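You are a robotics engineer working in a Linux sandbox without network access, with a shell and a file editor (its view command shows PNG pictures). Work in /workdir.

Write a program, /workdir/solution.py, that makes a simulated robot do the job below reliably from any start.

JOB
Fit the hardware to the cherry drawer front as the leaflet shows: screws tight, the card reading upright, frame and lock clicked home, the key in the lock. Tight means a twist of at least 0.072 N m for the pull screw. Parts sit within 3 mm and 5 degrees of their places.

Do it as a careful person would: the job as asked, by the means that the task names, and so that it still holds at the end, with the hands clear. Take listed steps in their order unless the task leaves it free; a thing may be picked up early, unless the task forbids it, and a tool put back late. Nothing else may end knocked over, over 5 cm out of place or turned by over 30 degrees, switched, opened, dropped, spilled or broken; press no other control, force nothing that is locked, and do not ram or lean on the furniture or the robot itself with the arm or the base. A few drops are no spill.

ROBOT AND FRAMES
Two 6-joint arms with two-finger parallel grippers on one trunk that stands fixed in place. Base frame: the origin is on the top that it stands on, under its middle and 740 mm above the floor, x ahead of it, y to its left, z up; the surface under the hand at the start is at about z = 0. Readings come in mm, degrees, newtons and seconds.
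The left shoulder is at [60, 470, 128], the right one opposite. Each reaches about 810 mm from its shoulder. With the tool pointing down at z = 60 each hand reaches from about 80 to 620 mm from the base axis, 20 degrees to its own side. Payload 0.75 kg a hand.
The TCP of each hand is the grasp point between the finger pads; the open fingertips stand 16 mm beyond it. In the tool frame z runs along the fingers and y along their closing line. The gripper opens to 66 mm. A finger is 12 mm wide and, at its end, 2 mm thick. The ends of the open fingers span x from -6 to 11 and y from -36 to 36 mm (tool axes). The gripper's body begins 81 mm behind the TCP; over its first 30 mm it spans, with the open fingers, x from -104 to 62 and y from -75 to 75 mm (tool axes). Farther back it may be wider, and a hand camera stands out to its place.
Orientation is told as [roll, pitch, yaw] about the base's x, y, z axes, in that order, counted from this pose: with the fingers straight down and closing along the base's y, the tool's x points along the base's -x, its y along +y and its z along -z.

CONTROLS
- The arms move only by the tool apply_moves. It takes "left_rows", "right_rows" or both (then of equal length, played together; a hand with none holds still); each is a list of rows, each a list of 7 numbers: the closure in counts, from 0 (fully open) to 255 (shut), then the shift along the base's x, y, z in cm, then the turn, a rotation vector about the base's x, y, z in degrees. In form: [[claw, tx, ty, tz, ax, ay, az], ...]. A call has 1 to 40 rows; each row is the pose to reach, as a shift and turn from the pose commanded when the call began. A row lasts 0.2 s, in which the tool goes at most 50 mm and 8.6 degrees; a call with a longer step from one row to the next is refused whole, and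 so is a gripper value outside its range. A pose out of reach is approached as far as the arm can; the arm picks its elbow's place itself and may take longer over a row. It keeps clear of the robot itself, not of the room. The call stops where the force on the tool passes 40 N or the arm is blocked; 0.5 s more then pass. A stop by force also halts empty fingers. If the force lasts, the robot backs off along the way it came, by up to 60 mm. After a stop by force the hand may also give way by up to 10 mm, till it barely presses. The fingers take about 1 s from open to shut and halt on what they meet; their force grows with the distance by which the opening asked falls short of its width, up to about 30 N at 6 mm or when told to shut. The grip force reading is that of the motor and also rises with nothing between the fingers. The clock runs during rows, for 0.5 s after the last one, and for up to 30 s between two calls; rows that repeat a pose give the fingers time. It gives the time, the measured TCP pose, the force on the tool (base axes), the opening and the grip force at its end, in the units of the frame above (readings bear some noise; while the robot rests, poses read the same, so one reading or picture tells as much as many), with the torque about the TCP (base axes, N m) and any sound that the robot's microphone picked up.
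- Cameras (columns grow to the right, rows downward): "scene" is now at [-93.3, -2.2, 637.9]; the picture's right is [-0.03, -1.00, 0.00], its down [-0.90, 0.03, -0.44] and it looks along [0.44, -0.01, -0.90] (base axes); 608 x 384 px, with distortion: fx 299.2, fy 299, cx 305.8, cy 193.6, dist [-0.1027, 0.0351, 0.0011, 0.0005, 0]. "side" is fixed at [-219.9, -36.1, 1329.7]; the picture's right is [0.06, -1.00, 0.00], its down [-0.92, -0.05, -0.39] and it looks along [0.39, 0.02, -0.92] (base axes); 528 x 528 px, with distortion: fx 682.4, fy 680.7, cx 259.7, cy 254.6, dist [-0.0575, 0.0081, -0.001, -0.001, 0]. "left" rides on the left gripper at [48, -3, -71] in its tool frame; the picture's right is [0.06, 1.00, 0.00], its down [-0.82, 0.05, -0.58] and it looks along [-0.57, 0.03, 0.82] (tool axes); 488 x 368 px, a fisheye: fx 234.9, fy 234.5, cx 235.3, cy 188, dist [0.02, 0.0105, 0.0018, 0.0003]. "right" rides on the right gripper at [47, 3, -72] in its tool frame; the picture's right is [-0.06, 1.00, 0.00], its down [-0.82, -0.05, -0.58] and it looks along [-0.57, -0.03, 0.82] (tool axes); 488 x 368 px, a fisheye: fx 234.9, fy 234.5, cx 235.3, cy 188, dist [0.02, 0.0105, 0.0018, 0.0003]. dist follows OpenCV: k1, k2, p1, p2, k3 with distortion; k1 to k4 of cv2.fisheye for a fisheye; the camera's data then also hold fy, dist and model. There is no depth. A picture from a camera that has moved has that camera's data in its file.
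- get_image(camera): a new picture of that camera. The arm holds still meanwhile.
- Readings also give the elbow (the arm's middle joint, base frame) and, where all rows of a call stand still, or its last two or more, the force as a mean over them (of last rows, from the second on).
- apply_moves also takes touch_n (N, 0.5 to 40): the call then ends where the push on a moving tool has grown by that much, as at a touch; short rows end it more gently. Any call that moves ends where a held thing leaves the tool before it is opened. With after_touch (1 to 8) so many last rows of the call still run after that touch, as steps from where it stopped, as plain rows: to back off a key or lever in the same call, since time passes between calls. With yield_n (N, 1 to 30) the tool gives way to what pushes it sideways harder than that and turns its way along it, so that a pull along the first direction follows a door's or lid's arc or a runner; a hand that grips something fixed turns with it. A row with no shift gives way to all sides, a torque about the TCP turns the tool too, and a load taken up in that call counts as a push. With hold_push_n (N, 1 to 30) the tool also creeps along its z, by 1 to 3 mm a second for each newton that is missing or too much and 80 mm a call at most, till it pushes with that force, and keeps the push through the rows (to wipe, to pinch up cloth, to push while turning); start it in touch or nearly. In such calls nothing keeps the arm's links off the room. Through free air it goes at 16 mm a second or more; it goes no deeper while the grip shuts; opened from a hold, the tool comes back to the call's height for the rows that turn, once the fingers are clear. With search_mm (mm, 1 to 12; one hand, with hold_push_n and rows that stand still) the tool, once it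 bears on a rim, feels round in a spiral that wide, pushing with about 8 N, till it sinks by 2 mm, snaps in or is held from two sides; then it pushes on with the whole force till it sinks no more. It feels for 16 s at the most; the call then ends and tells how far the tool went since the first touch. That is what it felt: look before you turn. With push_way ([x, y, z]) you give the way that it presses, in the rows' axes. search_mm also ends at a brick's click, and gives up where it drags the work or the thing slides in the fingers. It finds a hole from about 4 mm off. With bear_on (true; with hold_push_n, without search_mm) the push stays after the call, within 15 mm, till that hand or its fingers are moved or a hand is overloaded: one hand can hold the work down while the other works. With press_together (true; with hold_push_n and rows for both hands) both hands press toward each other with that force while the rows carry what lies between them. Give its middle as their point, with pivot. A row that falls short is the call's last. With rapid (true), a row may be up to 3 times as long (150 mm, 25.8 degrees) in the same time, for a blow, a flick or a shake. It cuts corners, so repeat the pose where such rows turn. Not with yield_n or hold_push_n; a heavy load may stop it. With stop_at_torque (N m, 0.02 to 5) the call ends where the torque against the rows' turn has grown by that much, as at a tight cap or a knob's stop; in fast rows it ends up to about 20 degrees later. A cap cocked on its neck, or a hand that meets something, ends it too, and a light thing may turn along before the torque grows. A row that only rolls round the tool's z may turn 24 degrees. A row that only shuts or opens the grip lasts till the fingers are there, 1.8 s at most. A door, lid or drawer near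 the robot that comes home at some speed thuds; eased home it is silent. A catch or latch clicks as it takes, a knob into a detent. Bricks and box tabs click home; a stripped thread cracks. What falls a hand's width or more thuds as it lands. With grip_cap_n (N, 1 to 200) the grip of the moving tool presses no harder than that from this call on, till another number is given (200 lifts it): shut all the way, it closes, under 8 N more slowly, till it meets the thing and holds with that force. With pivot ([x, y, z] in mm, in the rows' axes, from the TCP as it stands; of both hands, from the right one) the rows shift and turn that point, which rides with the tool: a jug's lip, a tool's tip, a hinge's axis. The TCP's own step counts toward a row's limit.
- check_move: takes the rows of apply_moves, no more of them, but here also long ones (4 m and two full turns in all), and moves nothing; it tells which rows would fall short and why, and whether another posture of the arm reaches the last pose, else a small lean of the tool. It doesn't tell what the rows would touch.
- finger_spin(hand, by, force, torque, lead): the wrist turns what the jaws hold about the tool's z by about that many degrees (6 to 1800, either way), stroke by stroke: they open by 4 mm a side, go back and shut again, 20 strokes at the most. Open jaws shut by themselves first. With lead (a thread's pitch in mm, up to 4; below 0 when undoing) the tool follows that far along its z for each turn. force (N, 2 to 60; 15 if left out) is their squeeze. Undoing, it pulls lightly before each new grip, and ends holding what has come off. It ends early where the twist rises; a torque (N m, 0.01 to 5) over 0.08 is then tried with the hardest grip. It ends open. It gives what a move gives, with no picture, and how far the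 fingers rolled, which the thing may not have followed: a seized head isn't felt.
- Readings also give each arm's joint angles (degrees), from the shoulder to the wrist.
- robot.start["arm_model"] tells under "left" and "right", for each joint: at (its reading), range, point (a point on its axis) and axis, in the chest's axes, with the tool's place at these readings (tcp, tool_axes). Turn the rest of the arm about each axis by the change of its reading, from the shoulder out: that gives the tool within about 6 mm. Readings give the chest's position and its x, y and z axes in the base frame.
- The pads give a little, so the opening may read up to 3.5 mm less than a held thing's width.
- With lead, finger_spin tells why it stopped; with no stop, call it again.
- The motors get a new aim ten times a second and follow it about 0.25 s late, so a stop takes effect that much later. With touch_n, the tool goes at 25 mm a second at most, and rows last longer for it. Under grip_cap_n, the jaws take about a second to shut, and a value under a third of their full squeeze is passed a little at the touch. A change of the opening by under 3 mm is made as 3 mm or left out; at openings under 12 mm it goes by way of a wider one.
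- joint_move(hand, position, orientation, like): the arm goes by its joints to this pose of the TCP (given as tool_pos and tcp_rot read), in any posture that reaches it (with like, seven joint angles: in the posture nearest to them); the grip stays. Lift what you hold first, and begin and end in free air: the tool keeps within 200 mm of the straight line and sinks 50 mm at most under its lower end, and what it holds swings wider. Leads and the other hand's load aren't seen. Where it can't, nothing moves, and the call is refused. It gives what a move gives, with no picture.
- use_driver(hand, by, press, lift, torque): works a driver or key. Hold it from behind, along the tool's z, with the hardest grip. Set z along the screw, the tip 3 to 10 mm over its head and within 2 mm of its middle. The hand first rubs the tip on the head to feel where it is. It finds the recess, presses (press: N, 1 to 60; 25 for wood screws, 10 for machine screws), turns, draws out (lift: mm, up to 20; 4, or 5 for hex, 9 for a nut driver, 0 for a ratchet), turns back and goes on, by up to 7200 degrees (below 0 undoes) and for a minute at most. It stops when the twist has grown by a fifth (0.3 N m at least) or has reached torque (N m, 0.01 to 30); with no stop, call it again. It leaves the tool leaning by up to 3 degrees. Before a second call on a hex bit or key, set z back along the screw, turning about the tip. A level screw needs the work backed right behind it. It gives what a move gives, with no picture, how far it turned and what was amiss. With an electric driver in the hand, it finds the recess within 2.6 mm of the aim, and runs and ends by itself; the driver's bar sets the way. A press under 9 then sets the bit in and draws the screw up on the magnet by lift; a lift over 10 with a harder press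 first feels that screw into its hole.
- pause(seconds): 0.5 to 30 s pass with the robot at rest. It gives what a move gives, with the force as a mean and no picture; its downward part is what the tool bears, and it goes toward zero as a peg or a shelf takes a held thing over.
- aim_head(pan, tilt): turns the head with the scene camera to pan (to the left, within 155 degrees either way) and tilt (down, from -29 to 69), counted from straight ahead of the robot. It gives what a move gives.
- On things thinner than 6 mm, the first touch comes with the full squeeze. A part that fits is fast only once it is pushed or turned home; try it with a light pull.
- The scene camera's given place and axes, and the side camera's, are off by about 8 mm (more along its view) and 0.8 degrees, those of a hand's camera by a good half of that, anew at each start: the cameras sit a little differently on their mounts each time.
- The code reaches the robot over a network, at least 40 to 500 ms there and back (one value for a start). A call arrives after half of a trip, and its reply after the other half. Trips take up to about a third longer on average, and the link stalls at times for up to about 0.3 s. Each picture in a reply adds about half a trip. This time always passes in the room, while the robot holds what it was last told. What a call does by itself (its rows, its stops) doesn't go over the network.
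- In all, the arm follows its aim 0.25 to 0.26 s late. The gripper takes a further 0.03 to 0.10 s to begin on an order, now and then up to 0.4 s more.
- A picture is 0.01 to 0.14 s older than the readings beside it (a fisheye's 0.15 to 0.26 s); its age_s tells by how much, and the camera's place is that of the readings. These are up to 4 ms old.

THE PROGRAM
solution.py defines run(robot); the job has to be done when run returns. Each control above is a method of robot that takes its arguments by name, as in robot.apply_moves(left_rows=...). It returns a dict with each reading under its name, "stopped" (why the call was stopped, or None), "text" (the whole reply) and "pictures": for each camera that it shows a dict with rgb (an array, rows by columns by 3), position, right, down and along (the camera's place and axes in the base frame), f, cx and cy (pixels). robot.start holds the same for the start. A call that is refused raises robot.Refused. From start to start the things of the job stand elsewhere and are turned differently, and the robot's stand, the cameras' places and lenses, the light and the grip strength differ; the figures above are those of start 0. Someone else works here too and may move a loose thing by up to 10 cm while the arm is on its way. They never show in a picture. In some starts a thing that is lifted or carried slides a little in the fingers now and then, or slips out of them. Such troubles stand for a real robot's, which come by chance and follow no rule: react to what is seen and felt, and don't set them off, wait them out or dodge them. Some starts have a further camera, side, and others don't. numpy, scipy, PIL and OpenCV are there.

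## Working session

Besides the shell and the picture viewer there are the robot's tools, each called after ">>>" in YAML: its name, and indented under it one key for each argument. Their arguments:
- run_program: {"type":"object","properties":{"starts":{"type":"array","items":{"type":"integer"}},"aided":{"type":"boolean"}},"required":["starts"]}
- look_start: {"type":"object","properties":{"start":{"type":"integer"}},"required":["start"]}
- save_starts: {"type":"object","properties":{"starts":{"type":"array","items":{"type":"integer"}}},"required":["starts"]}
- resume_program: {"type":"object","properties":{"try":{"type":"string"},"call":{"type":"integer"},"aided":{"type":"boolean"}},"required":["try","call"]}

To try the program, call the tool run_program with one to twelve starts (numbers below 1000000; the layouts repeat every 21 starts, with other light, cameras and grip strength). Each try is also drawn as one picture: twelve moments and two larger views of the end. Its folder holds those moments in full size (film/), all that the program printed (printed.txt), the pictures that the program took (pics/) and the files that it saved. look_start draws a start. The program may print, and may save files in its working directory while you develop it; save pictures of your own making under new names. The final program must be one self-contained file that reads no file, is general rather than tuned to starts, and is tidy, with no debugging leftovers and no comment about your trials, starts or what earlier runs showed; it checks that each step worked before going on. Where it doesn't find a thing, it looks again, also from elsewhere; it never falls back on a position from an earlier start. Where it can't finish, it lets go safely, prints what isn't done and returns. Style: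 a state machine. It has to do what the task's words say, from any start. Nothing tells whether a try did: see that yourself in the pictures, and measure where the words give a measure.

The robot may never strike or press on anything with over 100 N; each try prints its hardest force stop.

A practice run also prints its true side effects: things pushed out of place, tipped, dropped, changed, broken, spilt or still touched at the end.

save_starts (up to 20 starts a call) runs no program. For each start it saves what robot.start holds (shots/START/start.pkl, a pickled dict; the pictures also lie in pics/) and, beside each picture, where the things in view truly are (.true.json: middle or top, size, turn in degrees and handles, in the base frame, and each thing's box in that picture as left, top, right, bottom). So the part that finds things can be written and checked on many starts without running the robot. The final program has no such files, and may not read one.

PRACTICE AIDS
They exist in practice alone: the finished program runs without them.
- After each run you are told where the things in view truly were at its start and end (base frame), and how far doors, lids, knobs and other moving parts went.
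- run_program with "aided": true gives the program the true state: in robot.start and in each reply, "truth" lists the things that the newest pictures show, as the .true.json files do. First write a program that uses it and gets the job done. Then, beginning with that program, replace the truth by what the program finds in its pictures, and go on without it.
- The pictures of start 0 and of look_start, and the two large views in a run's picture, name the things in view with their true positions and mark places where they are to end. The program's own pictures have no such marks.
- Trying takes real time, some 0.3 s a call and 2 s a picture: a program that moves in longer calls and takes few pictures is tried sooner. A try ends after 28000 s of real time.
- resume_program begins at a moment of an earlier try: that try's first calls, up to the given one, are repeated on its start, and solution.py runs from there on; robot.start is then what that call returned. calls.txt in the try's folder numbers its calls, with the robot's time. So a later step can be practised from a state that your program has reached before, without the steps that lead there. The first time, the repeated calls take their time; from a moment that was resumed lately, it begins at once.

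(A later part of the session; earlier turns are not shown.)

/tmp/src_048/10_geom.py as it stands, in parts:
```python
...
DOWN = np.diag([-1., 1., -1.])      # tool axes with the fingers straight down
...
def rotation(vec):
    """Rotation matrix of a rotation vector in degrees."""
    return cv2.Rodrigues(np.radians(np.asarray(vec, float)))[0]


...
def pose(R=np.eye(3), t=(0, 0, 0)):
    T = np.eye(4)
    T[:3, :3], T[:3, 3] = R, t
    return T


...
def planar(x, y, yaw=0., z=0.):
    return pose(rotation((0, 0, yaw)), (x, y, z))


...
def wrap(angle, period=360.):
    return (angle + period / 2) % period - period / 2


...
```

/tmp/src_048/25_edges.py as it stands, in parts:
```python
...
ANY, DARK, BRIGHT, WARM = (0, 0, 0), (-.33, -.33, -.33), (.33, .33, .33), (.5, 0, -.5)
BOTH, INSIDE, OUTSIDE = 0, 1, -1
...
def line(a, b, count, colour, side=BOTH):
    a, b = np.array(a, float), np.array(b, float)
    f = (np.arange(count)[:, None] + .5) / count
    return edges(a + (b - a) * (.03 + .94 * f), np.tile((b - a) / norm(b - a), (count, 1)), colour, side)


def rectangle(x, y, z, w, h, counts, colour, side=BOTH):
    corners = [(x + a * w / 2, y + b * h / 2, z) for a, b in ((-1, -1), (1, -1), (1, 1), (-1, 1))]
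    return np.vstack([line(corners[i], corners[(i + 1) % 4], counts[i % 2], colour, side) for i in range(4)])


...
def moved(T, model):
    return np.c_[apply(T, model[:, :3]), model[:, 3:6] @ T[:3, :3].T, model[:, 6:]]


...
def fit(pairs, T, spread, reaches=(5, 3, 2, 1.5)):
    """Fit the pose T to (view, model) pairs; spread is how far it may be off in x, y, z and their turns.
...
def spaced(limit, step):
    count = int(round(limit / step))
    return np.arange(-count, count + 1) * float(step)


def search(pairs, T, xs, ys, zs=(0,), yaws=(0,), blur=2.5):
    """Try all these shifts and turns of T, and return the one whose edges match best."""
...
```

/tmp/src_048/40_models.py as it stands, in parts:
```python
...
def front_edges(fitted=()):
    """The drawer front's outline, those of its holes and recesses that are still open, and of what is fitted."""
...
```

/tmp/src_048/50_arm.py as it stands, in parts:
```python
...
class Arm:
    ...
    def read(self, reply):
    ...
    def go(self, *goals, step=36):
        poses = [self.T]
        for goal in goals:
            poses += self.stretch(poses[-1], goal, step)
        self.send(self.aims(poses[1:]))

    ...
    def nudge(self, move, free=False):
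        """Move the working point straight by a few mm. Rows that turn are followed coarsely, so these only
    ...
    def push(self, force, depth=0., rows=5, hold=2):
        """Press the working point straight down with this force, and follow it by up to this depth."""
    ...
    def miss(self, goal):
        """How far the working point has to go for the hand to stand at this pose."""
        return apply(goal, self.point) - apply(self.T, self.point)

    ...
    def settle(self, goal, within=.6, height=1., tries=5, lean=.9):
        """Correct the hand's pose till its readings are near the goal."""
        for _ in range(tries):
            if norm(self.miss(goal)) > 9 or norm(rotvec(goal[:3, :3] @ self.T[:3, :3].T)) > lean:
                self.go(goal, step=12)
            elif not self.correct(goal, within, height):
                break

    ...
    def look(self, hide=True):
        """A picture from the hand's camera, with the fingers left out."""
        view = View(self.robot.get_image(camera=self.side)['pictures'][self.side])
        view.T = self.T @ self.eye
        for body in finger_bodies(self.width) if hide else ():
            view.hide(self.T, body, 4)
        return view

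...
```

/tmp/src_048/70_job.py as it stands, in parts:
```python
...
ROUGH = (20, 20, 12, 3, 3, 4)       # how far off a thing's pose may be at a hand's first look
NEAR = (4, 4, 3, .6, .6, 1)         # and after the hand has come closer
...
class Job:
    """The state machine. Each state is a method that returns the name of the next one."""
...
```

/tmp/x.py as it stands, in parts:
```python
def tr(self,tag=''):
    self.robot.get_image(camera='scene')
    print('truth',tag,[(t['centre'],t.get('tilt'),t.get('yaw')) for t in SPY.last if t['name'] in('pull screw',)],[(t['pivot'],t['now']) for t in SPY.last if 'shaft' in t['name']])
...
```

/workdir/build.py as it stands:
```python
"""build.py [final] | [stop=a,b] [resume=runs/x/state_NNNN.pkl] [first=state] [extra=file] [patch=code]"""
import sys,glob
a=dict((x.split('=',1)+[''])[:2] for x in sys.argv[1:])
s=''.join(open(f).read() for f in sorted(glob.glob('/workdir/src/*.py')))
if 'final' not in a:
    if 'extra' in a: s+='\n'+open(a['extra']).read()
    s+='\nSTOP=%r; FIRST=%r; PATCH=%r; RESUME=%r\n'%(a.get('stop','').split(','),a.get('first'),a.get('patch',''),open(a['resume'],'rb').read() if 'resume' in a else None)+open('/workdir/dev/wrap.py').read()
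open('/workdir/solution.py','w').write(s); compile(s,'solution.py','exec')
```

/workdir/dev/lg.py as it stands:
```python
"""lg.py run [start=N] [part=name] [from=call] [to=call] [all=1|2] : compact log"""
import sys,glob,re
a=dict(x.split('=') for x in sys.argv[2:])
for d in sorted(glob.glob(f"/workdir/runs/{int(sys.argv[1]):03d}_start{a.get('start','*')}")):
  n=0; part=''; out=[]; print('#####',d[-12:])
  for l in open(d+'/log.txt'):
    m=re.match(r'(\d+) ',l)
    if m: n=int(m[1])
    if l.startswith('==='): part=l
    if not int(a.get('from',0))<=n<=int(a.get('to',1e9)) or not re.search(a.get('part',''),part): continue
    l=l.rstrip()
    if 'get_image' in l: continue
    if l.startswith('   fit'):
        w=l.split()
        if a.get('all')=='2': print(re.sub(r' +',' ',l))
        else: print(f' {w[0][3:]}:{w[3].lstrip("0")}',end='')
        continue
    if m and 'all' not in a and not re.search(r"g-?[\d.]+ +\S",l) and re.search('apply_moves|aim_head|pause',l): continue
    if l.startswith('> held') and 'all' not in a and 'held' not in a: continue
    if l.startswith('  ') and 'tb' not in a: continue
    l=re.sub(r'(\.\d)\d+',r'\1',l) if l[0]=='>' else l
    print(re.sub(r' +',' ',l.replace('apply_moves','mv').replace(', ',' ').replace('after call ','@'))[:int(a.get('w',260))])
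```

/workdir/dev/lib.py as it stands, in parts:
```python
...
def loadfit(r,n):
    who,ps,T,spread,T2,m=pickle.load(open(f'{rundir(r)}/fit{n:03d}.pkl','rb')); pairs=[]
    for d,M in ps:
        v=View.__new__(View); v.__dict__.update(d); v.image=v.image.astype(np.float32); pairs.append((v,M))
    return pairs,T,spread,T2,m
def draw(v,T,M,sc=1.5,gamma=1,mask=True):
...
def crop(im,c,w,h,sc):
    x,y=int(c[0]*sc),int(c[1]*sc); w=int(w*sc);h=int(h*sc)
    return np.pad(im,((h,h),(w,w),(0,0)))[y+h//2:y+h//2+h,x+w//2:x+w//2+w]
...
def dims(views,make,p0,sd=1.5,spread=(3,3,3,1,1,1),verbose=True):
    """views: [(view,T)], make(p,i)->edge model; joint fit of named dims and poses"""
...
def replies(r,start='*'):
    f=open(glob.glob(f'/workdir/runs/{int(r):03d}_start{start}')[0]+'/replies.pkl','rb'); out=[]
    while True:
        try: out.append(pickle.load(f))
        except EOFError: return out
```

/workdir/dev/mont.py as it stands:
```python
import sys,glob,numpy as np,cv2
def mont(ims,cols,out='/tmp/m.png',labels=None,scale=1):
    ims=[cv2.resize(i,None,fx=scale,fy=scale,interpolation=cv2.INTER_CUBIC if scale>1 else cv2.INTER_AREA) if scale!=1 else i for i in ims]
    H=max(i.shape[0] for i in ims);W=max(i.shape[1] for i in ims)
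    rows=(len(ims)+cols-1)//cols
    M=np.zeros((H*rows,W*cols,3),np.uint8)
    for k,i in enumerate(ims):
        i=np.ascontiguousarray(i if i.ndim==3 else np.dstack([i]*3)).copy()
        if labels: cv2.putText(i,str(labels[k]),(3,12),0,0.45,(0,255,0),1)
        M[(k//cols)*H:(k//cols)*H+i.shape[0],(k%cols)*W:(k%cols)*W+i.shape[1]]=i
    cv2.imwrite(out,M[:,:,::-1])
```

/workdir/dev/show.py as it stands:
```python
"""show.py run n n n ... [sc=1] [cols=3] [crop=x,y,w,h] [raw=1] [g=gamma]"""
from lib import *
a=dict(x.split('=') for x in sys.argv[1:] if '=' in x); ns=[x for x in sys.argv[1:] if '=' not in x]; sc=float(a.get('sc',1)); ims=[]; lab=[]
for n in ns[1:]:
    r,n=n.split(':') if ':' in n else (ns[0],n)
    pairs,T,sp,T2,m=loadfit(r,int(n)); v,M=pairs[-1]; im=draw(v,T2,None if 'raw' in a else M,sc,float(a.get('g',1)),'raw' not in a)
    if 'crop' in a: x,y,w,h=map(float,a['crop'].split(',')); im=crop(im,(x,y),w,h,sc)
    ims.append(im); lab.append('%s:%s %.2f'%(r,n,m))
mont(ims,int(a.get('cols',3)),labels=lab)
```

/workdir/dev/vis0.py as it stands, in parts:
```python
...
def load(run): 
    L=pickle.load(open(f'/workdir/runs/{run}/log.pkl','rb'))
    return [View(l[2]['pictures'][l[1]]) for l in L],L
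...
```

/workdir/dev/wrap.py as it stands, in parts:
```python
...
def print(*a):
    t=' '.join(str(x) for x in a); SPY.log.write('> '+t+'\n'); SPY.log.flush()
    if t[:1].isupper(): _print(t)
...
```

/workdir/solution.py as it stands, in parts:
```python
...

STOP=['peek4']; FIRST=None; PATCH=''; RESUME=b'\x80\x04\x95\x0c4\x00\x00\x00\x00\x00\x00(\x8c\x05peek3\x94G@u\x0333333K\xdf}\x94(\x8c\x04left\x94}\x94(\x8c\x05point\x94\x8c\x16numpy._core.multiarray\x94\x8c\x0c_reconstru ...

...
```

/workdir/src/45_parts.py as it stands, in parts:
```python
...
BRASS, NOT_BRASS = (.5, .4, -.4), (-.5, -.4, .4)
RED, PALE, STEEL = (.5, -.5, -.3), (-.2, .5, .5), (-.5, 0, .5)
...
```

View /tmp/m.png

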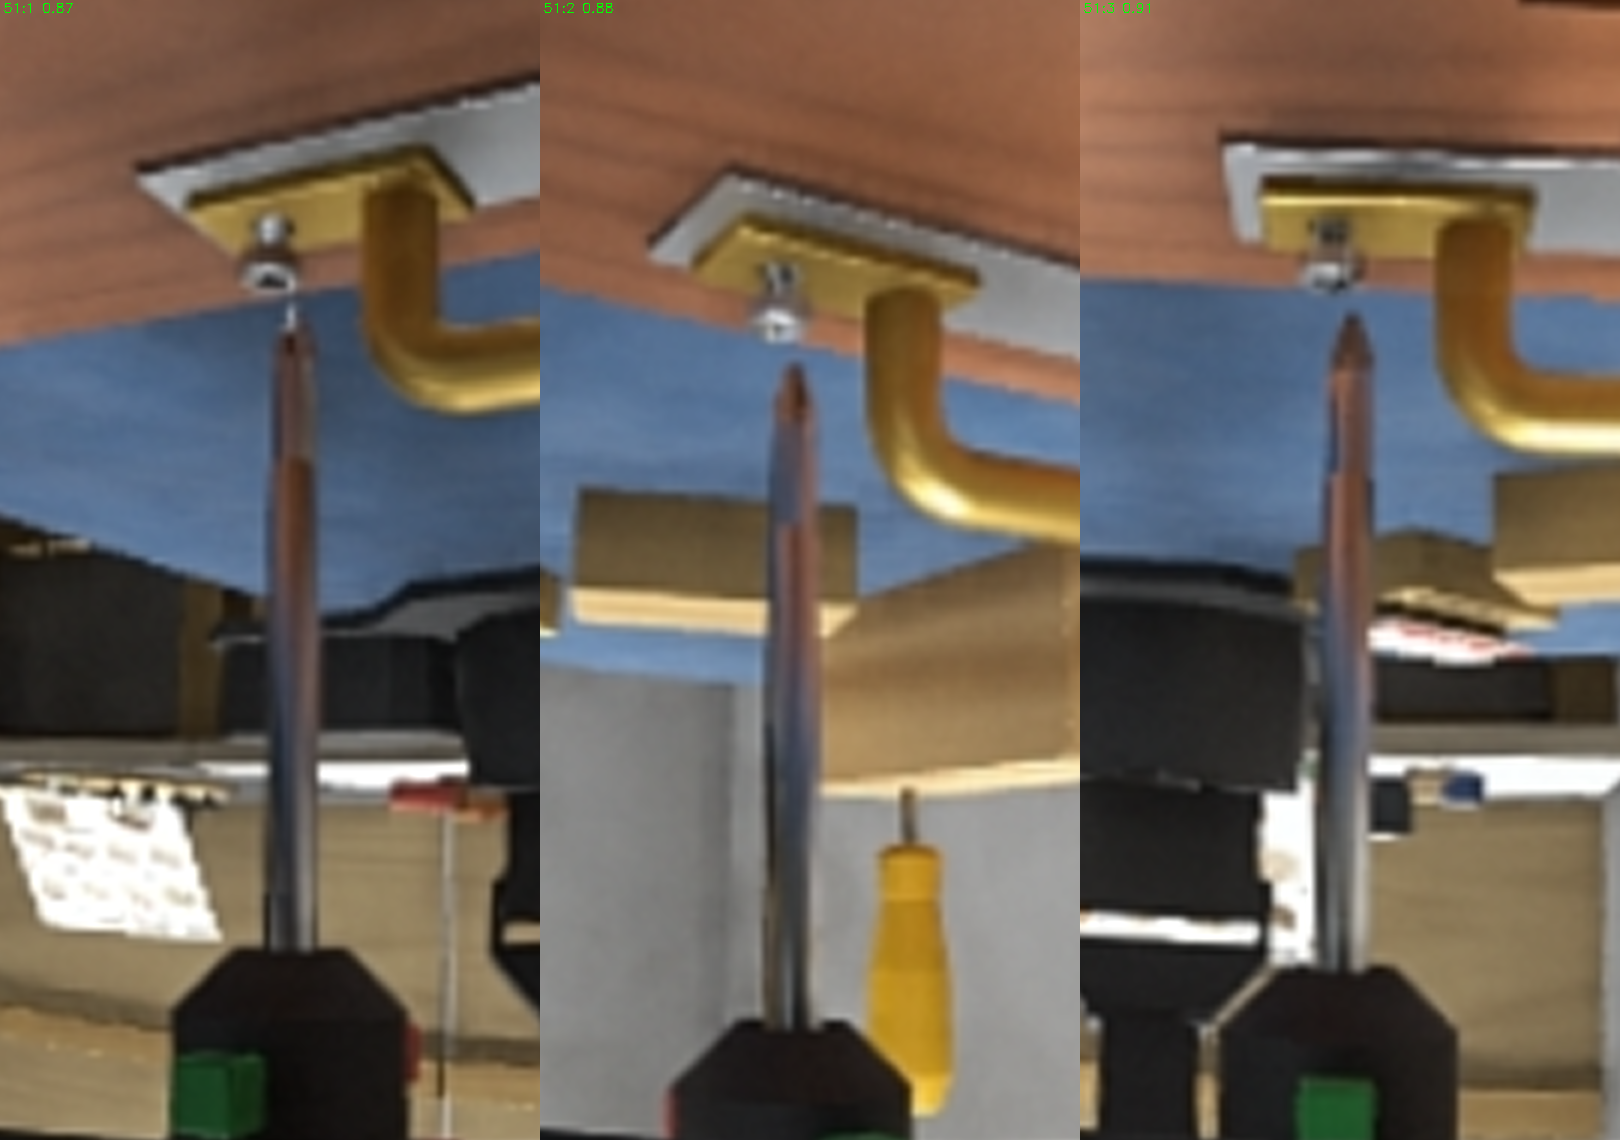

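```bash
cd /workdir/dev && cat > /tmp/a.py <<'E'
import sys; sys.path.insert(0,'/workdir/dev')
from lib import *
def silhouette(T,view,profile,colour=ANY):
    """profile: [(r0,z0,r1,z1,count)]"""
    x,y=(inv(T)@view.T)[:2,3]; R=planar(0,0,math.degrees(math.atan2(y,x)))
    return moved(R,np.vstack([line(*((0,s*r0,z0),(0,s*r1,z1))[::s],n,colour) for r0,z0,r1,z1,n in profile for s in(-1,1)]))
def solid(x,y,z0,z1,w,h,counts,colour):
    return np.vstack([rectangle(x,y,z1,w,h,counts,colour,INSIDE),rectangle(x,y,z0,w,h,counts,colour,OUTSIDE)])
V=[]
for n in (1,2,3):
    pairs,T,sp,T2,m=loadfit(51,n); V.append((pairs[0][0],T2))
def make(p,i):
    return np.vstack([front_edges(['plate'])]+[solid(0,-34,p['z0'],p['z1'],p['pw'],p['ph'],(40,12),STEEL)]+[solid(s*p['fx'],-34,p['z1'],p['z2'],p['fw'],p['fh'],(12,10),BRASS) for s in(-1,1)])
p,Ts=dims(V,make,dict(z0=19,z1=22,z2=26,pw=150,ph=28,fx=55.7,fw=27.6,fh=17))
ims=[crop(draw(v,T,make(p,0),5),(240,210),150,90,5) for (v,_),T in zip(V,Ts)]
W=[]
for (v,_),T in zip(V,Ts): v.T=inv(T)@v.T; v.hidden[200:345,200:260]=0; W.append((v,np.eye(4)))
def mk(p,i):
    D=pose(rotation((p['a'],p['b'],0)),(p['x'],p['y'],p['z']))
    return moved(D,silhouette(D,W[i][0],[(p['r0'],1,p['r'],p['c'],6),(p['r'],10,p['r'],72,30),(p['n0'],p['nz'],p['n1'],p['nz']+8,8)]))
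p,Ts=dims(W,mk,dict(x=-57,y=-35.5,z=38,a=1,b=1,r0=1,r=3,c=7,n0=7,n1=14,nz=80),sd=3,spread=(.01,)*6)
ims+=[crop(draw(v,T,mk(p,i),5),(226,265),150,170,5) for i,((v,_),T) in enumerate(zip(W,Ts))]
mont(ims[:3],3); import shutil; shutil.copy('/tmp/m.png','/tmp/m1.png'); mont(ims[3:],3)
a=cv2.imread('/tmp/m1.png');b=cv2.imread('/tmp/m.png'); cv2.imwrite('/tmp/m.png',cv2.resize(np.vstack([a,b]),None,fx=.75,fy=.75,interpolation=cv2.INTER_AREA))
E
python3 /tmp/a.py
```

```text
{'z0': '18.70±0.19', 'z1': '22.98±0.15', 'z2': '27.89±0.14', 'pw': '148.97±0.21', 'ph': '23.88±0.62', 'fx': '57.02±0.09', 'fw': '22.71±0.19', 'fh': '8.90±0.56'} med 0.12
{'x': '-56.77±0.08', 'y': '-36.00±0.13', 'z': '39.03±2.21', 'a': '-0.46±0.17', 'b': '1.28±0.07', 'r0': '1.45±0.67', 'r': '3.30±0.03', 'c': '7.61±2.22', 'n0': '10.02±1.42', 'n1': '6.57±1.41', 'nz': '80.37±2.99'} med 0.26
```

View /tmp/m.png

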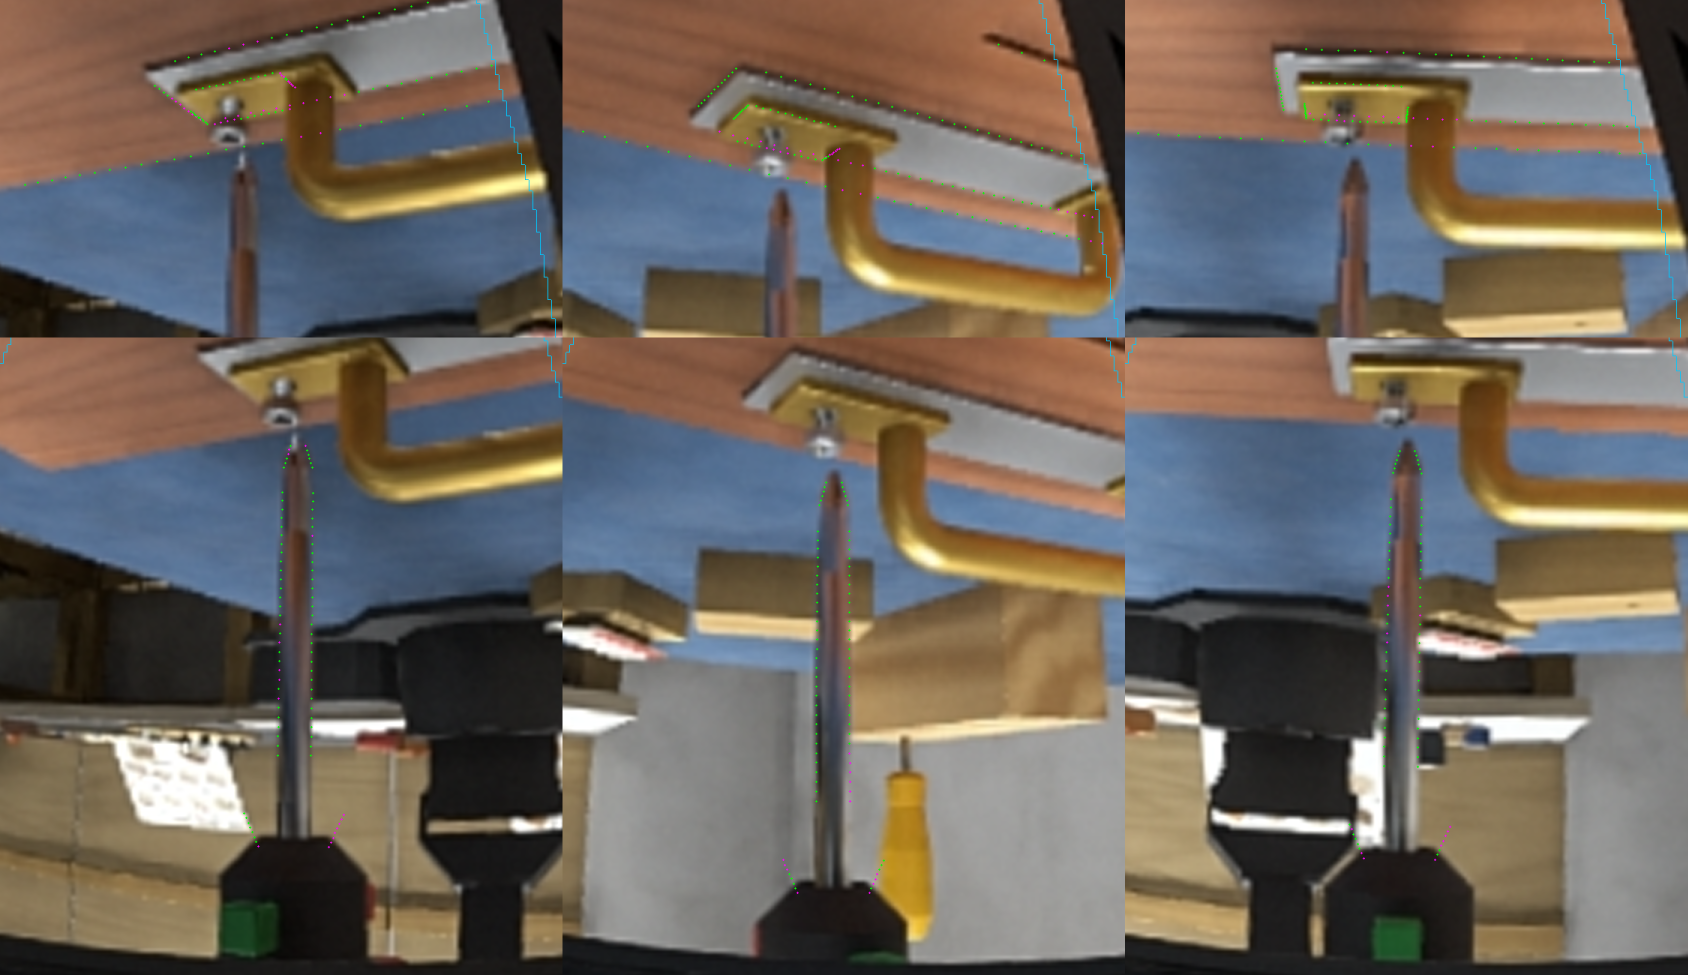

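```bash
cd /workdir/dev && python3 - <<'E'
s=open('/tmp/a.py').read()
s=s.replace("def make(p,i):","for n in (1,3):\n    pairs,T,sp,T2,m=loadfit(50,n); V.append((pairs[0][0],T2))\ndef make(p,i):")
s=s.replace("fx=55.7,fw=27.6,fh=17))","fx=53,fw=35,fh=18),sd=.7)").replace("n0=7,n1=14,nz=80","n0=8,n1=16,nz=86").replace("(40,12),STEEL","(40,12),ANY")
s=s.replace("W=[]","top=[crop(draw(v,T,make(p,0),5),(240,90),150,90,5) for (v,_),T in zip(V[3:],Ts[3:])]; V=V[:3]; ims=ims[:3]\nW=[]").replace("mont(ims[:3],3)","mont(ims[:3]+top,3)").replace("(226,265),150,170","(226,305),150,90")
open('/tmp/a.py','w').write(s)
E
python3 /tmp/a.py
```

```text
{'z0': '21.27±0.05', 'z1': '21.98±0.06', 'z2': '26.29±0.08', 'pw': '149.51±0.10', 'ph': '27.56±0.05', 'fx': '52.11±0.05', 'fw': '34.45±0.11', 'fh': '16.87±0.07'} med 0.12
{'x': '-56.77±0.07', 'y': '-35.97±0.13', 'z': '39.44±2.06', 'a': '-0.34±0.13', 'b': '1.33±0.05', 'r0': '1.69±0.54', 'r': '3.29±0.03', 'c': '8.09±2.08', 'n0': '8.15±1.85', 'n1': '15.38±1.85', 'nz': '86.43±2.27'} med 0.22
```

View /tmp/m.png

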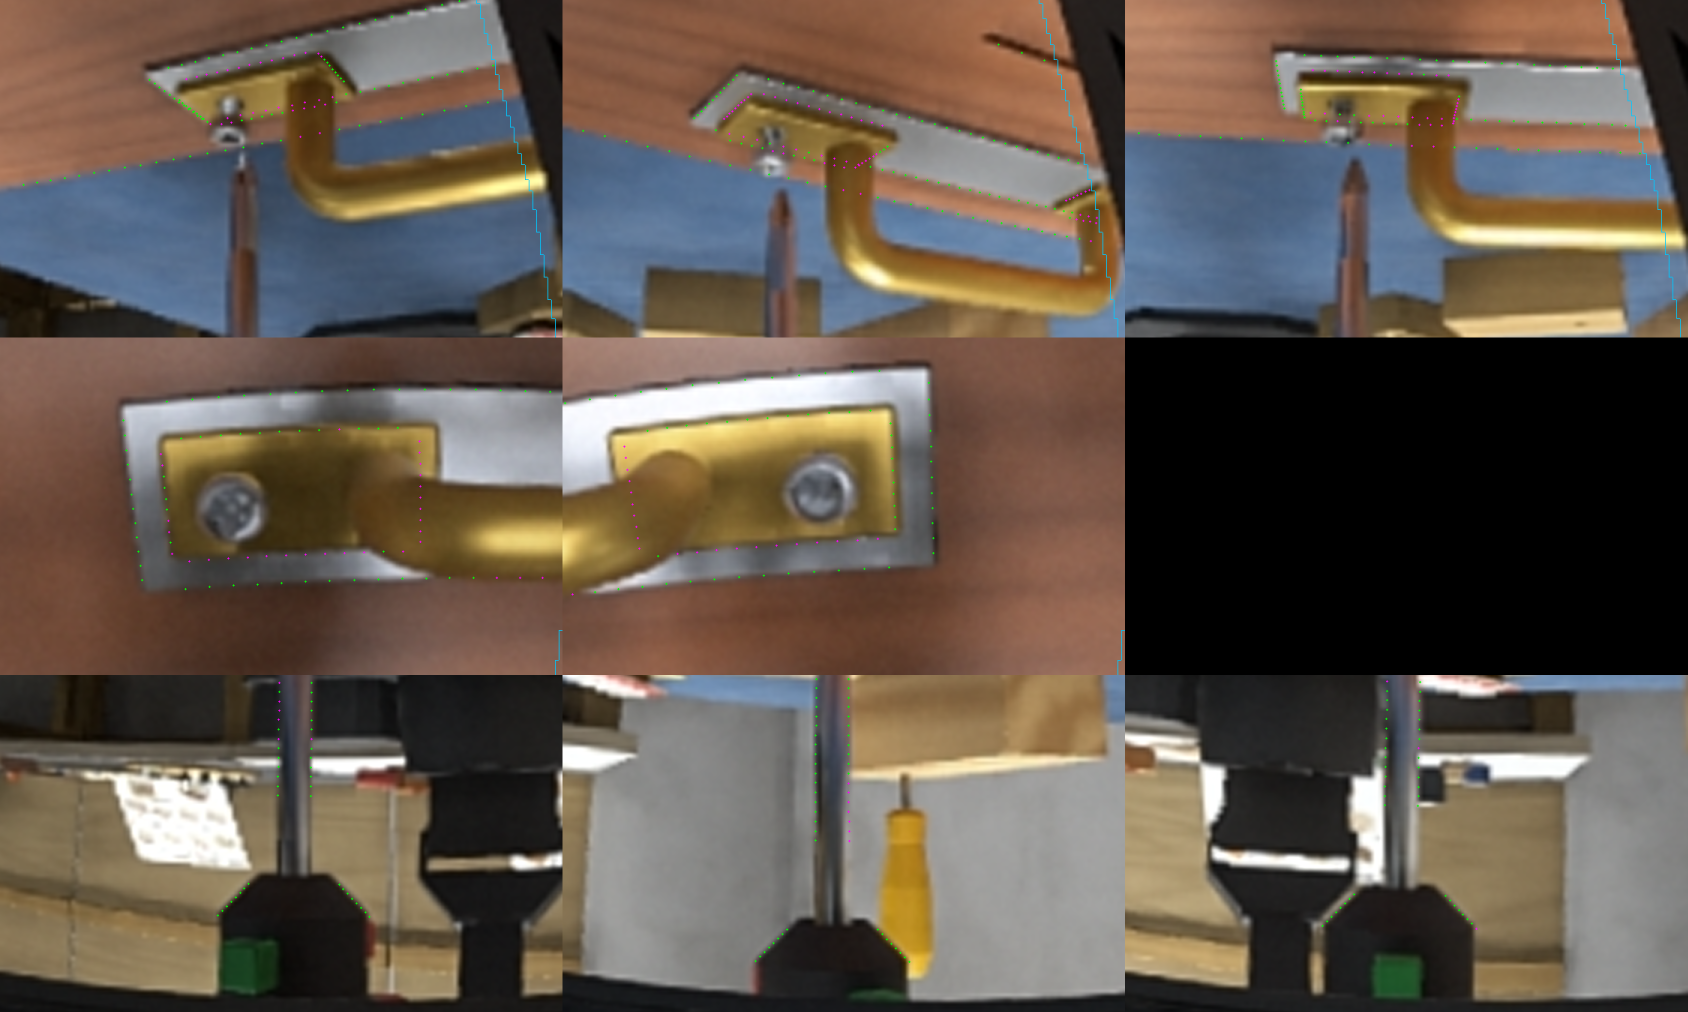

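```bash
cd /workdir && cat >> /tmp/x.py <<'E'
def silhouette(T,view,profile,colour=ANY):
    x,y=(inv(T)@view.T)[:2,3]; R=planar(0,0,math.degrees(math.atan2(y,x)))
    return moved(R,np.vstack([line(*((0,s*r0,z0),(0,s*r1,z1))[::s],n,colour) for r0,z0,r1,z1,n in profile for s in(-1,1)]))
BIT=[(1.2,1.5,3.1,8,6),(3.25,10,3.25,45,20),(3.25,45,3.25,84,10),(7.5,87.5,14.5,94.5,8)]
PULL_ON=np.vstack([rectangle(0,-34,22,149.5,27.6,(40,12),ANY)]+[line((s*69.4,-34-s*8.4,26.2),(s*69.4,-34+s*8.4,26.2),10,BRASS,INSIDE) for s in(-1,1)])
def _watch(self,x,az=None,wide=False):
    arm=self.left; F=self.seen
    if az is not None:
        G=F@planar(x,-34,-90+az)@planar(-95,0,0,60)@pose(rotation((0,-28,0))@DOWN)
        arm.go(G)
    v=arm.look(); M=np.vstack([front_edges(self.fitted),PULL_ON])
    if wide: F=search([(v,M)],F,spaced(20,2),spaced(20,2),yaws=spaced(4,2))
    F,m=fit([(v,M)],F,ROUGH if wide else NEAR); self.seen=F
    v.T=inv(F)@v.T
    return v
def _gauge(self,views,spread):
    arm=self.right; D=inv(self.places['front'])@arm.T@self.held
    pairs=[(v,silhouette(D,v,BIT)) for v in views]
    if spread[0]>2: D=search(pairs,D,spaced(8,1),spaced(8,1),spaced(8,2),blur=1.2)
    D,m=fit(pairs,D,spread,(3,2,1.5))
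    self.places['front']=arm.T@self.held@inv(D)
    print('bit',D[:3,3],np.degrees(D[:2,2]),round(m,2))
def _peek4(self):
    arm=self.right; self.seen=self.places['front']; x=-60
    self.gauge([self.watch(x,az,True) for az in (28,-28)],(3,3,3,1.5,1.5,.01))
    arm.go(self.over(self.places['front'],(x,-34,43),0),step=12)
    for i in range(3):
        self.gauge([self.watch(x)],(.3,.3,.3,.3,.3,.01))
        arm.settle(self.over(self.places['front'],(x,-34,37.5),0),.25,.8,5,lean=3)
    self.gauge([self.watch(x,az) for az in (None,28)],(1,1,1,.5,.5,.01))
    tr(self)
    return 'peek5'
def _peek5(self):
    arm=self.right; x=-60
    arm.settle(self.over(self.places['front'],(x,-34,37),0),.25,.8,5,lean=3)
    for z in (34,31.5):
        arm.nudge(arm.miss(self.over(self.places['front'],(x,-34,z),0))); self.gauge([self.watch(x)],(.3,.3,.3,.3,.3,.01)); tr(self)
    for f in (3,6,6,6,10,10):
        arm.push(f,1.5,3,4); print('pushed',f,arm.miss(self.over(self.places['front'],(x,-34,27),0)))
        self.gauge([self.watch(x)],(.3,.3,.3,.3,.3,.01)); tr(self)
    arm.push(0,-2); arm.nudge((0,0,10)); self.gauge([self.watch(x)],(.3,.3,.3,.3,.3,.01)); tr(self)
    return 'peek6'
Job.peek4=_peek4; Job.peek5=_peek5; Job.watch=_watch; Job.gauge=_gauge
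E
python3 build.py resume=runs/051_start0/state_0233.pkl extra=/tmp/x.py stop=peek6; tail -1 runs/051_start0/calls.txt
```

```text
233 354.8 s get_image
```

>>> resume_program:
  try: "051_start0"
  call: 233
  aided: true

```text
start 0: the program ran to its end; ended at 422 s after 60 calls; force stops 0; side effects: hw drivers power is still touched; picture: runs/052_start0/film.png
truly, at the start (base frame, mm): cherry drawer front middle [232.0, -15.0, 10.0], turned -83.0 degrees; pull backplate middle [387.0, 289.0, 26.0], turned -88.0 degrees; drawer pull middle [503.0, 293.0, 31.0], turned -88.0 degrees; label card middle [183.0, -358.0, 31.0], turned -52.0 degrees; lock ring middle [328.0, 288.0, 26.0], turned -88.0 degrees; drawer key middle [331.0, 228.0, 25.0], turned -88.0 degrees; pull screw middle [234.0, -257.0, 32.0], turned -78.0 degrees; pull screw middle [273.0, -249.0, 32.0], turned -78.0 degrees; card frame middle [448.0, 291.0, 16.0], turned -88.0 degrees; drawer lock middle [326.0, 348.0, 16.0], turned -88.0 degrees; hardware board middle [413.0, 290.0, 14.0], turned -88.0 degrees; electric cross screwdriver middle [382.0, -285.0, 159.0], turned -99.0 degrees; way bar (green end pushed in: it drives in; red: o middle [377.0, -284.0, 108.0], slid to 5.0 (shut -5.0, open 5.0); electric cross screwdriver shaft middle [383.0, -285.0, 55.0], turned to -0.0 degrees (shut 0.0, open 360.0); screw block middle [253.0, -253.0, 15.0], turned -78.0 degrees; cross screwdriver middle [370.0, -367.0, 101.0], turned -99.0 degrees
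truly, at the end (base frame, mm): cherry drawer front middle [253.0, 0.0, 10.0], turned -6.0 degrees; pull backplate middle [249.0, -33.0, 20.0], turned -6.0 degrees; drawer pull middle [249.0, -34.0, 37.0], turned -6.0 degrees; label card middle [183.0, -358.0, 31.0], turned -52.0 degrees; lock ring middle [328.0, 288.0, 26.0], turned -88.0 degrees; drawer key middle [331.0, 228.0, 25.0], turned -88.0 degrees; pull screw middle [190.0, -27.0, 19.0], turned -14.0 degrees; pull screw middle [309.0, -40.0, 24.0], turned 31.0 degrees; card frame middle [448.0, 291.0, 16.0], turned -88.0 degrees; drawer lock middle [326.0, 348.0, 16.0], turned -88.0 degrees; electric cross screwdriver middle [191.0, -27.0, 190.0], turned -4.0 degrees; way bar (green end pushed in: it drives in; red: o middle [190.0, -32.0, 140.0], slid to 5.0 (shut -5.0, open 5.0); electric cross screwdriver shaft middle [190.0, -28.0, 86.0], turned to -2445.0 degrees (shut 0.0, open 360.0); screw block middle [252.0, -256.0, 15.0], turned -77.0 degrees; hardware board middle [413.0, 290.0, 14.0], turned -88.0 degrees; card rest middle [183.0, -358.0, 15.0], turned -52.0 degrees
truly, parts that move: way bar (green end pushed in: it drives in; red: o slides from -5 (shut) to 5 (open) mm: 5 at the start, 5 to 5 on the way, 5 at the end; electric cross screwdriver shaft turns from 0 (shut) to 360 (open) degrees: -0 at the start, -2445 to 0.2 on the way, -2445 at the end
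```

```bash
cd /workdir && python3 dev/lg.py 52 all=1 w=190
```

```text
##### s/052_start0
234 355.9 pause [('seconds' 0.5)]
235 357.1 pause [('seconds' 0.5)]
=== peek4 far screw @235 t=357.1
236 359.5 mv [] l [159.1 62.2 55.3] [0.0 -27.4 -68.3] F[0.3 -2.3 -2.1] w66.0 g0.1
 1:.83238 363.1 mv [] l [243.3 49.6 62.1] [-0.4 -29.1 -121.9] F[-5.9 8.4 -2.2] w66.0 g0.1
 2:.85 3:.90> bit [-56.6 -35.3 38.5] [1.2 0.1] 0.9
240 365.0 mv [] r [191.9 -24.0 204.4] [0.4 0.6 83.5] F[6.4 19.2 5.3] w41.7 g30.3
 4:.88 5:.89> bit [-60.8 -33.5 39.0] [ 0.2 -0.0] 0.8
242 366.9 mv [] r [194.2 -25.5 205.4] [0.4 0.7 83.4] F[-5.3 -12.5 -13.3] w41.7 g29.9
243 368.9 mv [] r [191.7 -24.6 205.0] [0.4 0.7 83.5] F[1.5 4.3 -0.5] w41.7 g29.6
244 370.7 mv [] r [193.3 -25.0 204.9] [0.4 0.7 83.4] F[-1.6 -6.2 -7.3] w41.7 g29.8
245 372.5 mv [] r [193.3 -24.9 204.0] [0.4 0.6 83.4] F[0.9 2.0 -3.0] w41.7 g30.0
246 374.1 mv [] r [193.2 -25.0 203.8] [0.4 0.6 83.4] F[-0.2 2.4 -1.8] w41.7 g30.0
 6:.85 7:.93> bit [-59.4 -34.4 38.3] [0.1 0.0] 0.9
248 375.8 mv [] r [192.8 -24.4 203.7] [0.4 0.5 83.5] F[0.7 0.6 -4.3] w41.7 g29.9
249 377.4 mv [] r [192.9 -25.0 203.9] [0.4 0.6 83.5] F[-0.3 -2.7 -5.4] w41.7 g29.9
250 379.0 mv [] r [192.9 -24.6 203.8] [0.4 0.5 83.5] F[0.3 4.2 0.2] w41.7 g30.0
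251 380.6 mv [] r [192.8 -24.4 203.0] [0.4 0.5 83.5] F[1.4 1.9 -2.5] w41.7 g30.3
252 382.2 mv [] r [192.6 -24.9 203.1] [0.4 0.7 83.5] F[3.0 8.5 2.1] w41.7 g30.0
 8:.88 9:.93> bit [-60.0 -34.6 37.6] [0.1 0.0] 0.9
254 383.9 mv [] r [192.9 -24.1 203.1] [0.4 0.4 83.5] F[-0.9 -4.3 -7.2] w41.7 g29.7
255 385.5 mv [] r [192.5 -25.4 203.6] [0.4 0.7 83.5] F[-3.6 -8.8 -9.1] w41.7 g29.5
256 387.1 mv [] r [192.7 -24.9 203.6] [0.4 0.5 83.5] F[0.7 1.7 -2.6] w41.7 g30.0
 10:.87258 390.9 mv [] l [151.9 59.1 56.8] [0.3 -26.5 -66.1] F[1.8 -2.6 -4.5] w66.0 g0.1
 11:.84 12:.89> bit [-59.7 -33.8 38.5 ] [ 0.0 -0.0] 0.8
> truth [([190.0 -27.0 24.0] 0 -158.0) ([309.0 -40.0 24.0] 0 31.0)] [([190.0 -27.0 38.0] 0.2)]
=== peek5 far screw @260 t=390.9
261 392.7 mv [] r [192.7 -24.6 202.4] [0.4 0.5 83.5] F[0.7 2.3 -1.9] w41.7 g30.0
262 394.3 mv [] r [192.7 -24.7 202.4] [0.4 0.5 83.5] F[1.4 1.6 -4.4] w41.7 g29.2
263 395.9 mv [] r [192.6 -25.1 202.6] [0.4 0.6 83.5] F[1.3 2.9 -1.1] w41.7 g29.5
264 397.5 mv [] r [192.6 -25.1 202.6] [0.4 0.6 83.5] F[-0.2 -1.3 -4.7] w41.7 g29.6
265 399.1 mv [] r [192.6 -24.9 202.8] [0.4 0.5 83.5] F[-2.7 -9.9 -8.8] w41.7 g29.8
266 401.1 mv [] r [192.6 -25.0 198.2] [0.4 0.6 83.5] F[1.9 7.2 -0.5] w41.7 g29.7
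 13:.83 14:.86> bit [-59.7 -34.1 33.2] [0.0 0.0] 0.8
> truth [([190.0 -27.0 24.0] 0 -158.0) ([309.0 -40.0 24.0] 0 31.0)] [([190.0 -27.0 33.0] 0.2)]
269 403.2 mv [] r [192.7 -25.0 198.0] [0.4 0.5 83.5] F[2.0 6.7 1.2] w41.7 g30.2
 15:.83 16:.85> bit [-59.7 -33.9 33.0] [ 0.0 -0.1 ] 0.8
> truth [([190.0 -27.0 24.0] 0 -158.0) ([309.0 -40.0 24.0] 0 31.0)] [([190.0 -27.0 33.0] 0.2)]
272 405.5 mv [] r [192.5 -25.1 196.6] [0.3 0.4 83.5] F[2.4 8.1 14.2] w41.7 g30.1
> pushed 3 [-0.4 -0.2 -4.6]
 17:.84 18:.81> bit [-59.5 -33.7 31.7] [-0.0 -0.2] 0.8
> truth [([190.0 -27.0 22.0] 0 -124.0) ([309.0 -40.0 24.0] 0 31.0)] [([190.0 -27.0 31.0] -686.8)]
275 407.7 mv [] r [192.8 -24.7 194.9] [0.4 0.5 83.5] F[-3.9 -13.5 2.0] w41.7 g30.6
> pushed 6 [-0.5 -0.3 -3.0]
 19:.86 20:.83> bit [-59.6 -33.5 30.0] [-0.0 -0.1] 0.8
> truth [([190.0 -27.0 21.0] 0 -143.0) ([309.0 -40.0 24.0] 0 31.0)] [([190.0 -27.0 30.0] -1428.0)]
278 410.0 mv [] r [192.7 -23.8 192.2] [0.2 0.2 83.6] F[2.2 7.9 11.2] w41.7 g29.8
> pushed 6 [-1. -2.1 -0.3]
 21:.85 22:.77> bit [-60.0 -32.2 27.4] [-0.0 -0.3] 0.7
> truth [([190.0 -27.0 19.0] 0 154.0) ([309.0 -40.0 24.0] 0 31.0)] [([190.0 -27.0 27.0] -2275.0)]
281 412.2 mv [] r [192.5 -23.6 192.0] [0.2 0.2 85.7] F[2.3 3.9 13.1] w41.7 g30.2 ['heard: click']
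> pushed 6 [-0.0 -1.8 -0.2 ]
 23:.86 24:.78> bit [-60.4 -32.3 27.2] [ 0.1 -0.2] 0.7
> truth [([190.0 -27.0 19.0] 0 -13.0) ([309.0 -40.0 24.0] 0 31.0)] [([190.0 -27.0 27.0] -2445.0)]
284 414.5 mv [] r [192.3 -23.1 191.8] [0.2 -0.1 85.6] F[4.4 13.0 23.2] w41.7 g30.2
> pushed 10 [ 0.3 -3.0 -0.0]
 25:.85 26:.78> bit [-61.0 -31.2 27.2] [ 0.3 -0.4] 0.7
> truth [([190.0 -27.0 19.0] 0 -14.0) ([309.0 -40.0 24.0] 0 31.0)] [([190.0 -27.0 27.0] -2445.0)]
287 416.7 mv [] r [192.3 -23.0 191.8] [0.1 -0.1 85.7] F[-1.2 -1.6 11.1] w41.7 g29.5
> pushed 10 [ 0.4 -2.9 -0.2 ]
 27:.85 28:.85> bit [-60.9 -31.3 27.2] [ 0.3 -0.4] 0.8
> truth [([190.0 -27.0 19.0] 0 -14.0) ([309.0 -40.0 24.0] 0 31.0)] [([190.0 -27.0 27.0] -2445.0)]
290 418.9 mv [] r [193.1 -22.0 196.7] [0.3 -0.5 85.6] F[1.9 2.0 -4.2] w41.7 g29.2
291 421.3 mv [] r [192.7 -24.0 202.3] [0.3 0.0 85.6] F[1.3 4.0 -7.4] w41.7 g30.7
 29:.85 30:.85> bit [-60.8 -32.6 37.8 ] [ 0.5 -0.3] 0.8
> truth [([190.0 -27.0 19.0] 0 -14.0) ([309.0 -40.0 24.0] 0 31.0)] [([190.0 -28.0 37.0] -2445.0)]
=== peek6 far screw @293 t=421.3
real 95 s
```

```bash
cd /workdir
cd dev && cat clear.py | head -12; python3 - <<'E'
from lib import *
for n,k,kw,o in replies(52):
    if k=='apply_moves' and n>=266: print(n,o['right_moment'],o['right_contact_force'],o.get('right_mean force'),o['right_joint angles'][-1],[ (a,b) for a,b in o.items() if not a.startswith(('left','right','chest','head','truth','time'))])
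import json
for n in range(20):
    th={t['name']:t for t in json.load(open(f'/workdir/shots/{n}/pics/000_scene.true.json'))['things']}
    if 'label card' not in th: print(n,'none'); continue
    c=th['label card']; d=np.array(c['centre'][:2])-(60,-470); b=math.degrees(math.atan2(d[1],d[0]))
    print(n,'r %.0f bearing %.0f spin %.0f'%(norm(d),b,wrap(c['yaw']-b)), 'block',np.round(np.array(th['screw block']['centre'][:2])-c['centre'][:2]) if 'screw block' in th else None)
E
cd ..; python3 dev/lg.py 48 start=1 part='near screw' held=1 w=120
```

```text
import json
from lib import *
def truth(n):
    d={}
    for f in glob.glob(f'/workdir/shots/{n}/pics/*.true.json'):
        j=json.load(open(f))
        for t in (j if isinstance(j,list) else j.get('things',j)):
            d.setdefault(t['name'],t)
    return d
def gap(p,yaw,obs):
    T=hand_down(p[0],p[1],0,yaw); g=[]
    for c,r in obs:
266 [0.04, -0.01, -0.03] [1.9, 7.2, -0.5] None -10.2 [('stopped', None)]
269 [-0.33, 0.07, 0.0] [2.0, 6.7, 1.2] None -10.2 [('stopped', None)]
272 [-0.47, 0.13, 0.03] [2.4, 8.1, 14.2] [3.2, 10.41, 16.17] -10.2 [('stopped', None)]
275 [0.04, -0.04, -0.02] [-3.9, -13.5, 2.0] [-4.17, -13.5, 2.73] -10.2 [('stopped', None)]
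278 [-0.33, 0.29, 0.06] [2.2, 7.9, 11.2] [3.67, 12.37, 15.9] -10.3 [('stopped', None)]
281 [-0.73, 0.17, 0.54] [2.3, 3.9, 13.1] [1.8, 4.42, 13.26] -12.3 [('stopped', None), ('heard', 'click')]
284 [-0.65, 0.3, 0.05] [4.4, 13.0, 23.2] [4.17, 12.83, 23.76] -12.2 [('stopped', None)]
287 [-0.05, 0.12, 0.02] [-1.2, -1.6, 11.1] [-0.09, -1.54, 10.63] -12.3 [('stopped', None)]
290 [-0.33, 0.18, 0.04] [1.9, 2.0, -4.2] [-2.78, -8.57, -12.18] -12.4 [('stopped', None)]
291 [0.07, 0.11, 0.03] [1.3, 4.0, -7.4] None -12.3 [('stopped', None)]
0 r 166 bearing 42 spin -94 block [ 70. 105.]
1 r 237 bearing 18 spin -117 block [-72. 140.]
2 r 161 bearing 61 spin -114 block [212.  25.]
3 r 256 bearing 10 spin -111 block [ 51. 127.]
4 r 156 bearing 35 spin -109 block [ 76. 114.]
5 r 177 bearing 49 spin -104 block [107.  36.]
6 r 217 bearing 11 spin -131 block None
7 r 162 bearing 20 spin -117 block [  7. 109.]
8 r 235 bearing 30 spin -121 block [-102.   52.]
9 r 305 bearing 43 spin -158 block [-140.   84.]
10 r 172 bearing 13 spin -103 block [ 20. 159.]
11 r 222 bearing 21 spin -87 block [ 52. 109.]
12 r 239 bearing 13 spin -69 block None
13 r 177 bearing 17 spin -84 block [-51. 125.]
14 r 177 bearing 40 spin -131 block [122.  54.]
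15 r 149 bearing 39 spin -106 block [ 79. 107.]
16 r 230 bearing 19 spin -124 block [-69.  96.]
17 r 294 bearing 23 spin -107 block [-111.   45.]
18 r 340 bearing 28 spin -88 block [-154.   14.]
19 r 192 bearing 12 spin -99 block None
##### s/048_start1
=== take near screw @106 t=185.0
> grasp gap 86.7 spin 3.4 [-2.7 0. 31.7]
 53:.79 54:.80 55:.88 56:.76 57:.80 58:.89> grasp [ 1.9 -0.5 0.8] [ 0.3 -0.1 -0.2]
> width 7.8 33.1
 59:.71> held [ 0.0 -0.4 0. ] [0.0 0.0 0. ] 0.7
 60:.71> held [ 0.0 -0.3 -0.0] [0.0 0.1 0. ] 0.7
=== carry near screw @125 t=212.0
 61:.69> held [ 0.1 -0.4 0. ] [0.0 0.1 0. ] 0.6
 62:.85> off [-5.9 16.6 68.1] [ 4.2 1.6 -3.3]
 63:.81> held [ 0.1 -0.4 0. ] [0.0 0.1 0. ] 0.8
 64:.77> off [-0.0 -0.4 27.0] [ 0.2 0.0 -0.1]
=== seat near screw @129 t=218.7
 65:.57> held [-0.1 0.0 -0.0] [-0.0 0.0 -0. ] 0.5
 66:.78> off [-0.4 -0.7 10.1] [ 0.1 0.0 -0.2]
 67:.69> held [-0.1 -0.5 -0. ] [0.0 0.0 0. ] 0.6
 68:.77> off [-0.2 -0.5 10.7] [ 0.2 0.0 -0.2]
 69:.73> held [-0.0 -0.4 -0. ] [0.0 0.1 0. ] 0.7
 70:.76> off [ 0.0 -0.1 11.0] [ 0.2 0.0 -0.2]
 71:.73> held [-0.0 -0.4 -0. ] [0.0 0.1 0. ] 0.7
 72:.78> off [ 0.0 -0.7 7.2] [ 0.5 0.0 -0.1]
 73:.67> held [-0.3 0.3 -0.0] [-0.0 -0.0 0. ] 0.6
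 74:.78> off [0.4 2.6 6.8] [ 1.1 -0.2 -0.0]
 75:.81 76:.37> lies [ 5.3 -7.6 -0.3] [ 0.0 -0.1 0. ]
=== check near screw @147 t=241.5
=== choose near screw @148 t=243.2
```

```bash
cd /workdir && python3 dev/show.py 48.1 61 69 71 73 48.0:63 48.0:71 48.0:73 48.0:75 48.0:89 48.0:99 48.0:101 48.0:103 sc=5 cols=4 crop=232,150,90,80 raw=1
```

```text
(no output)
```

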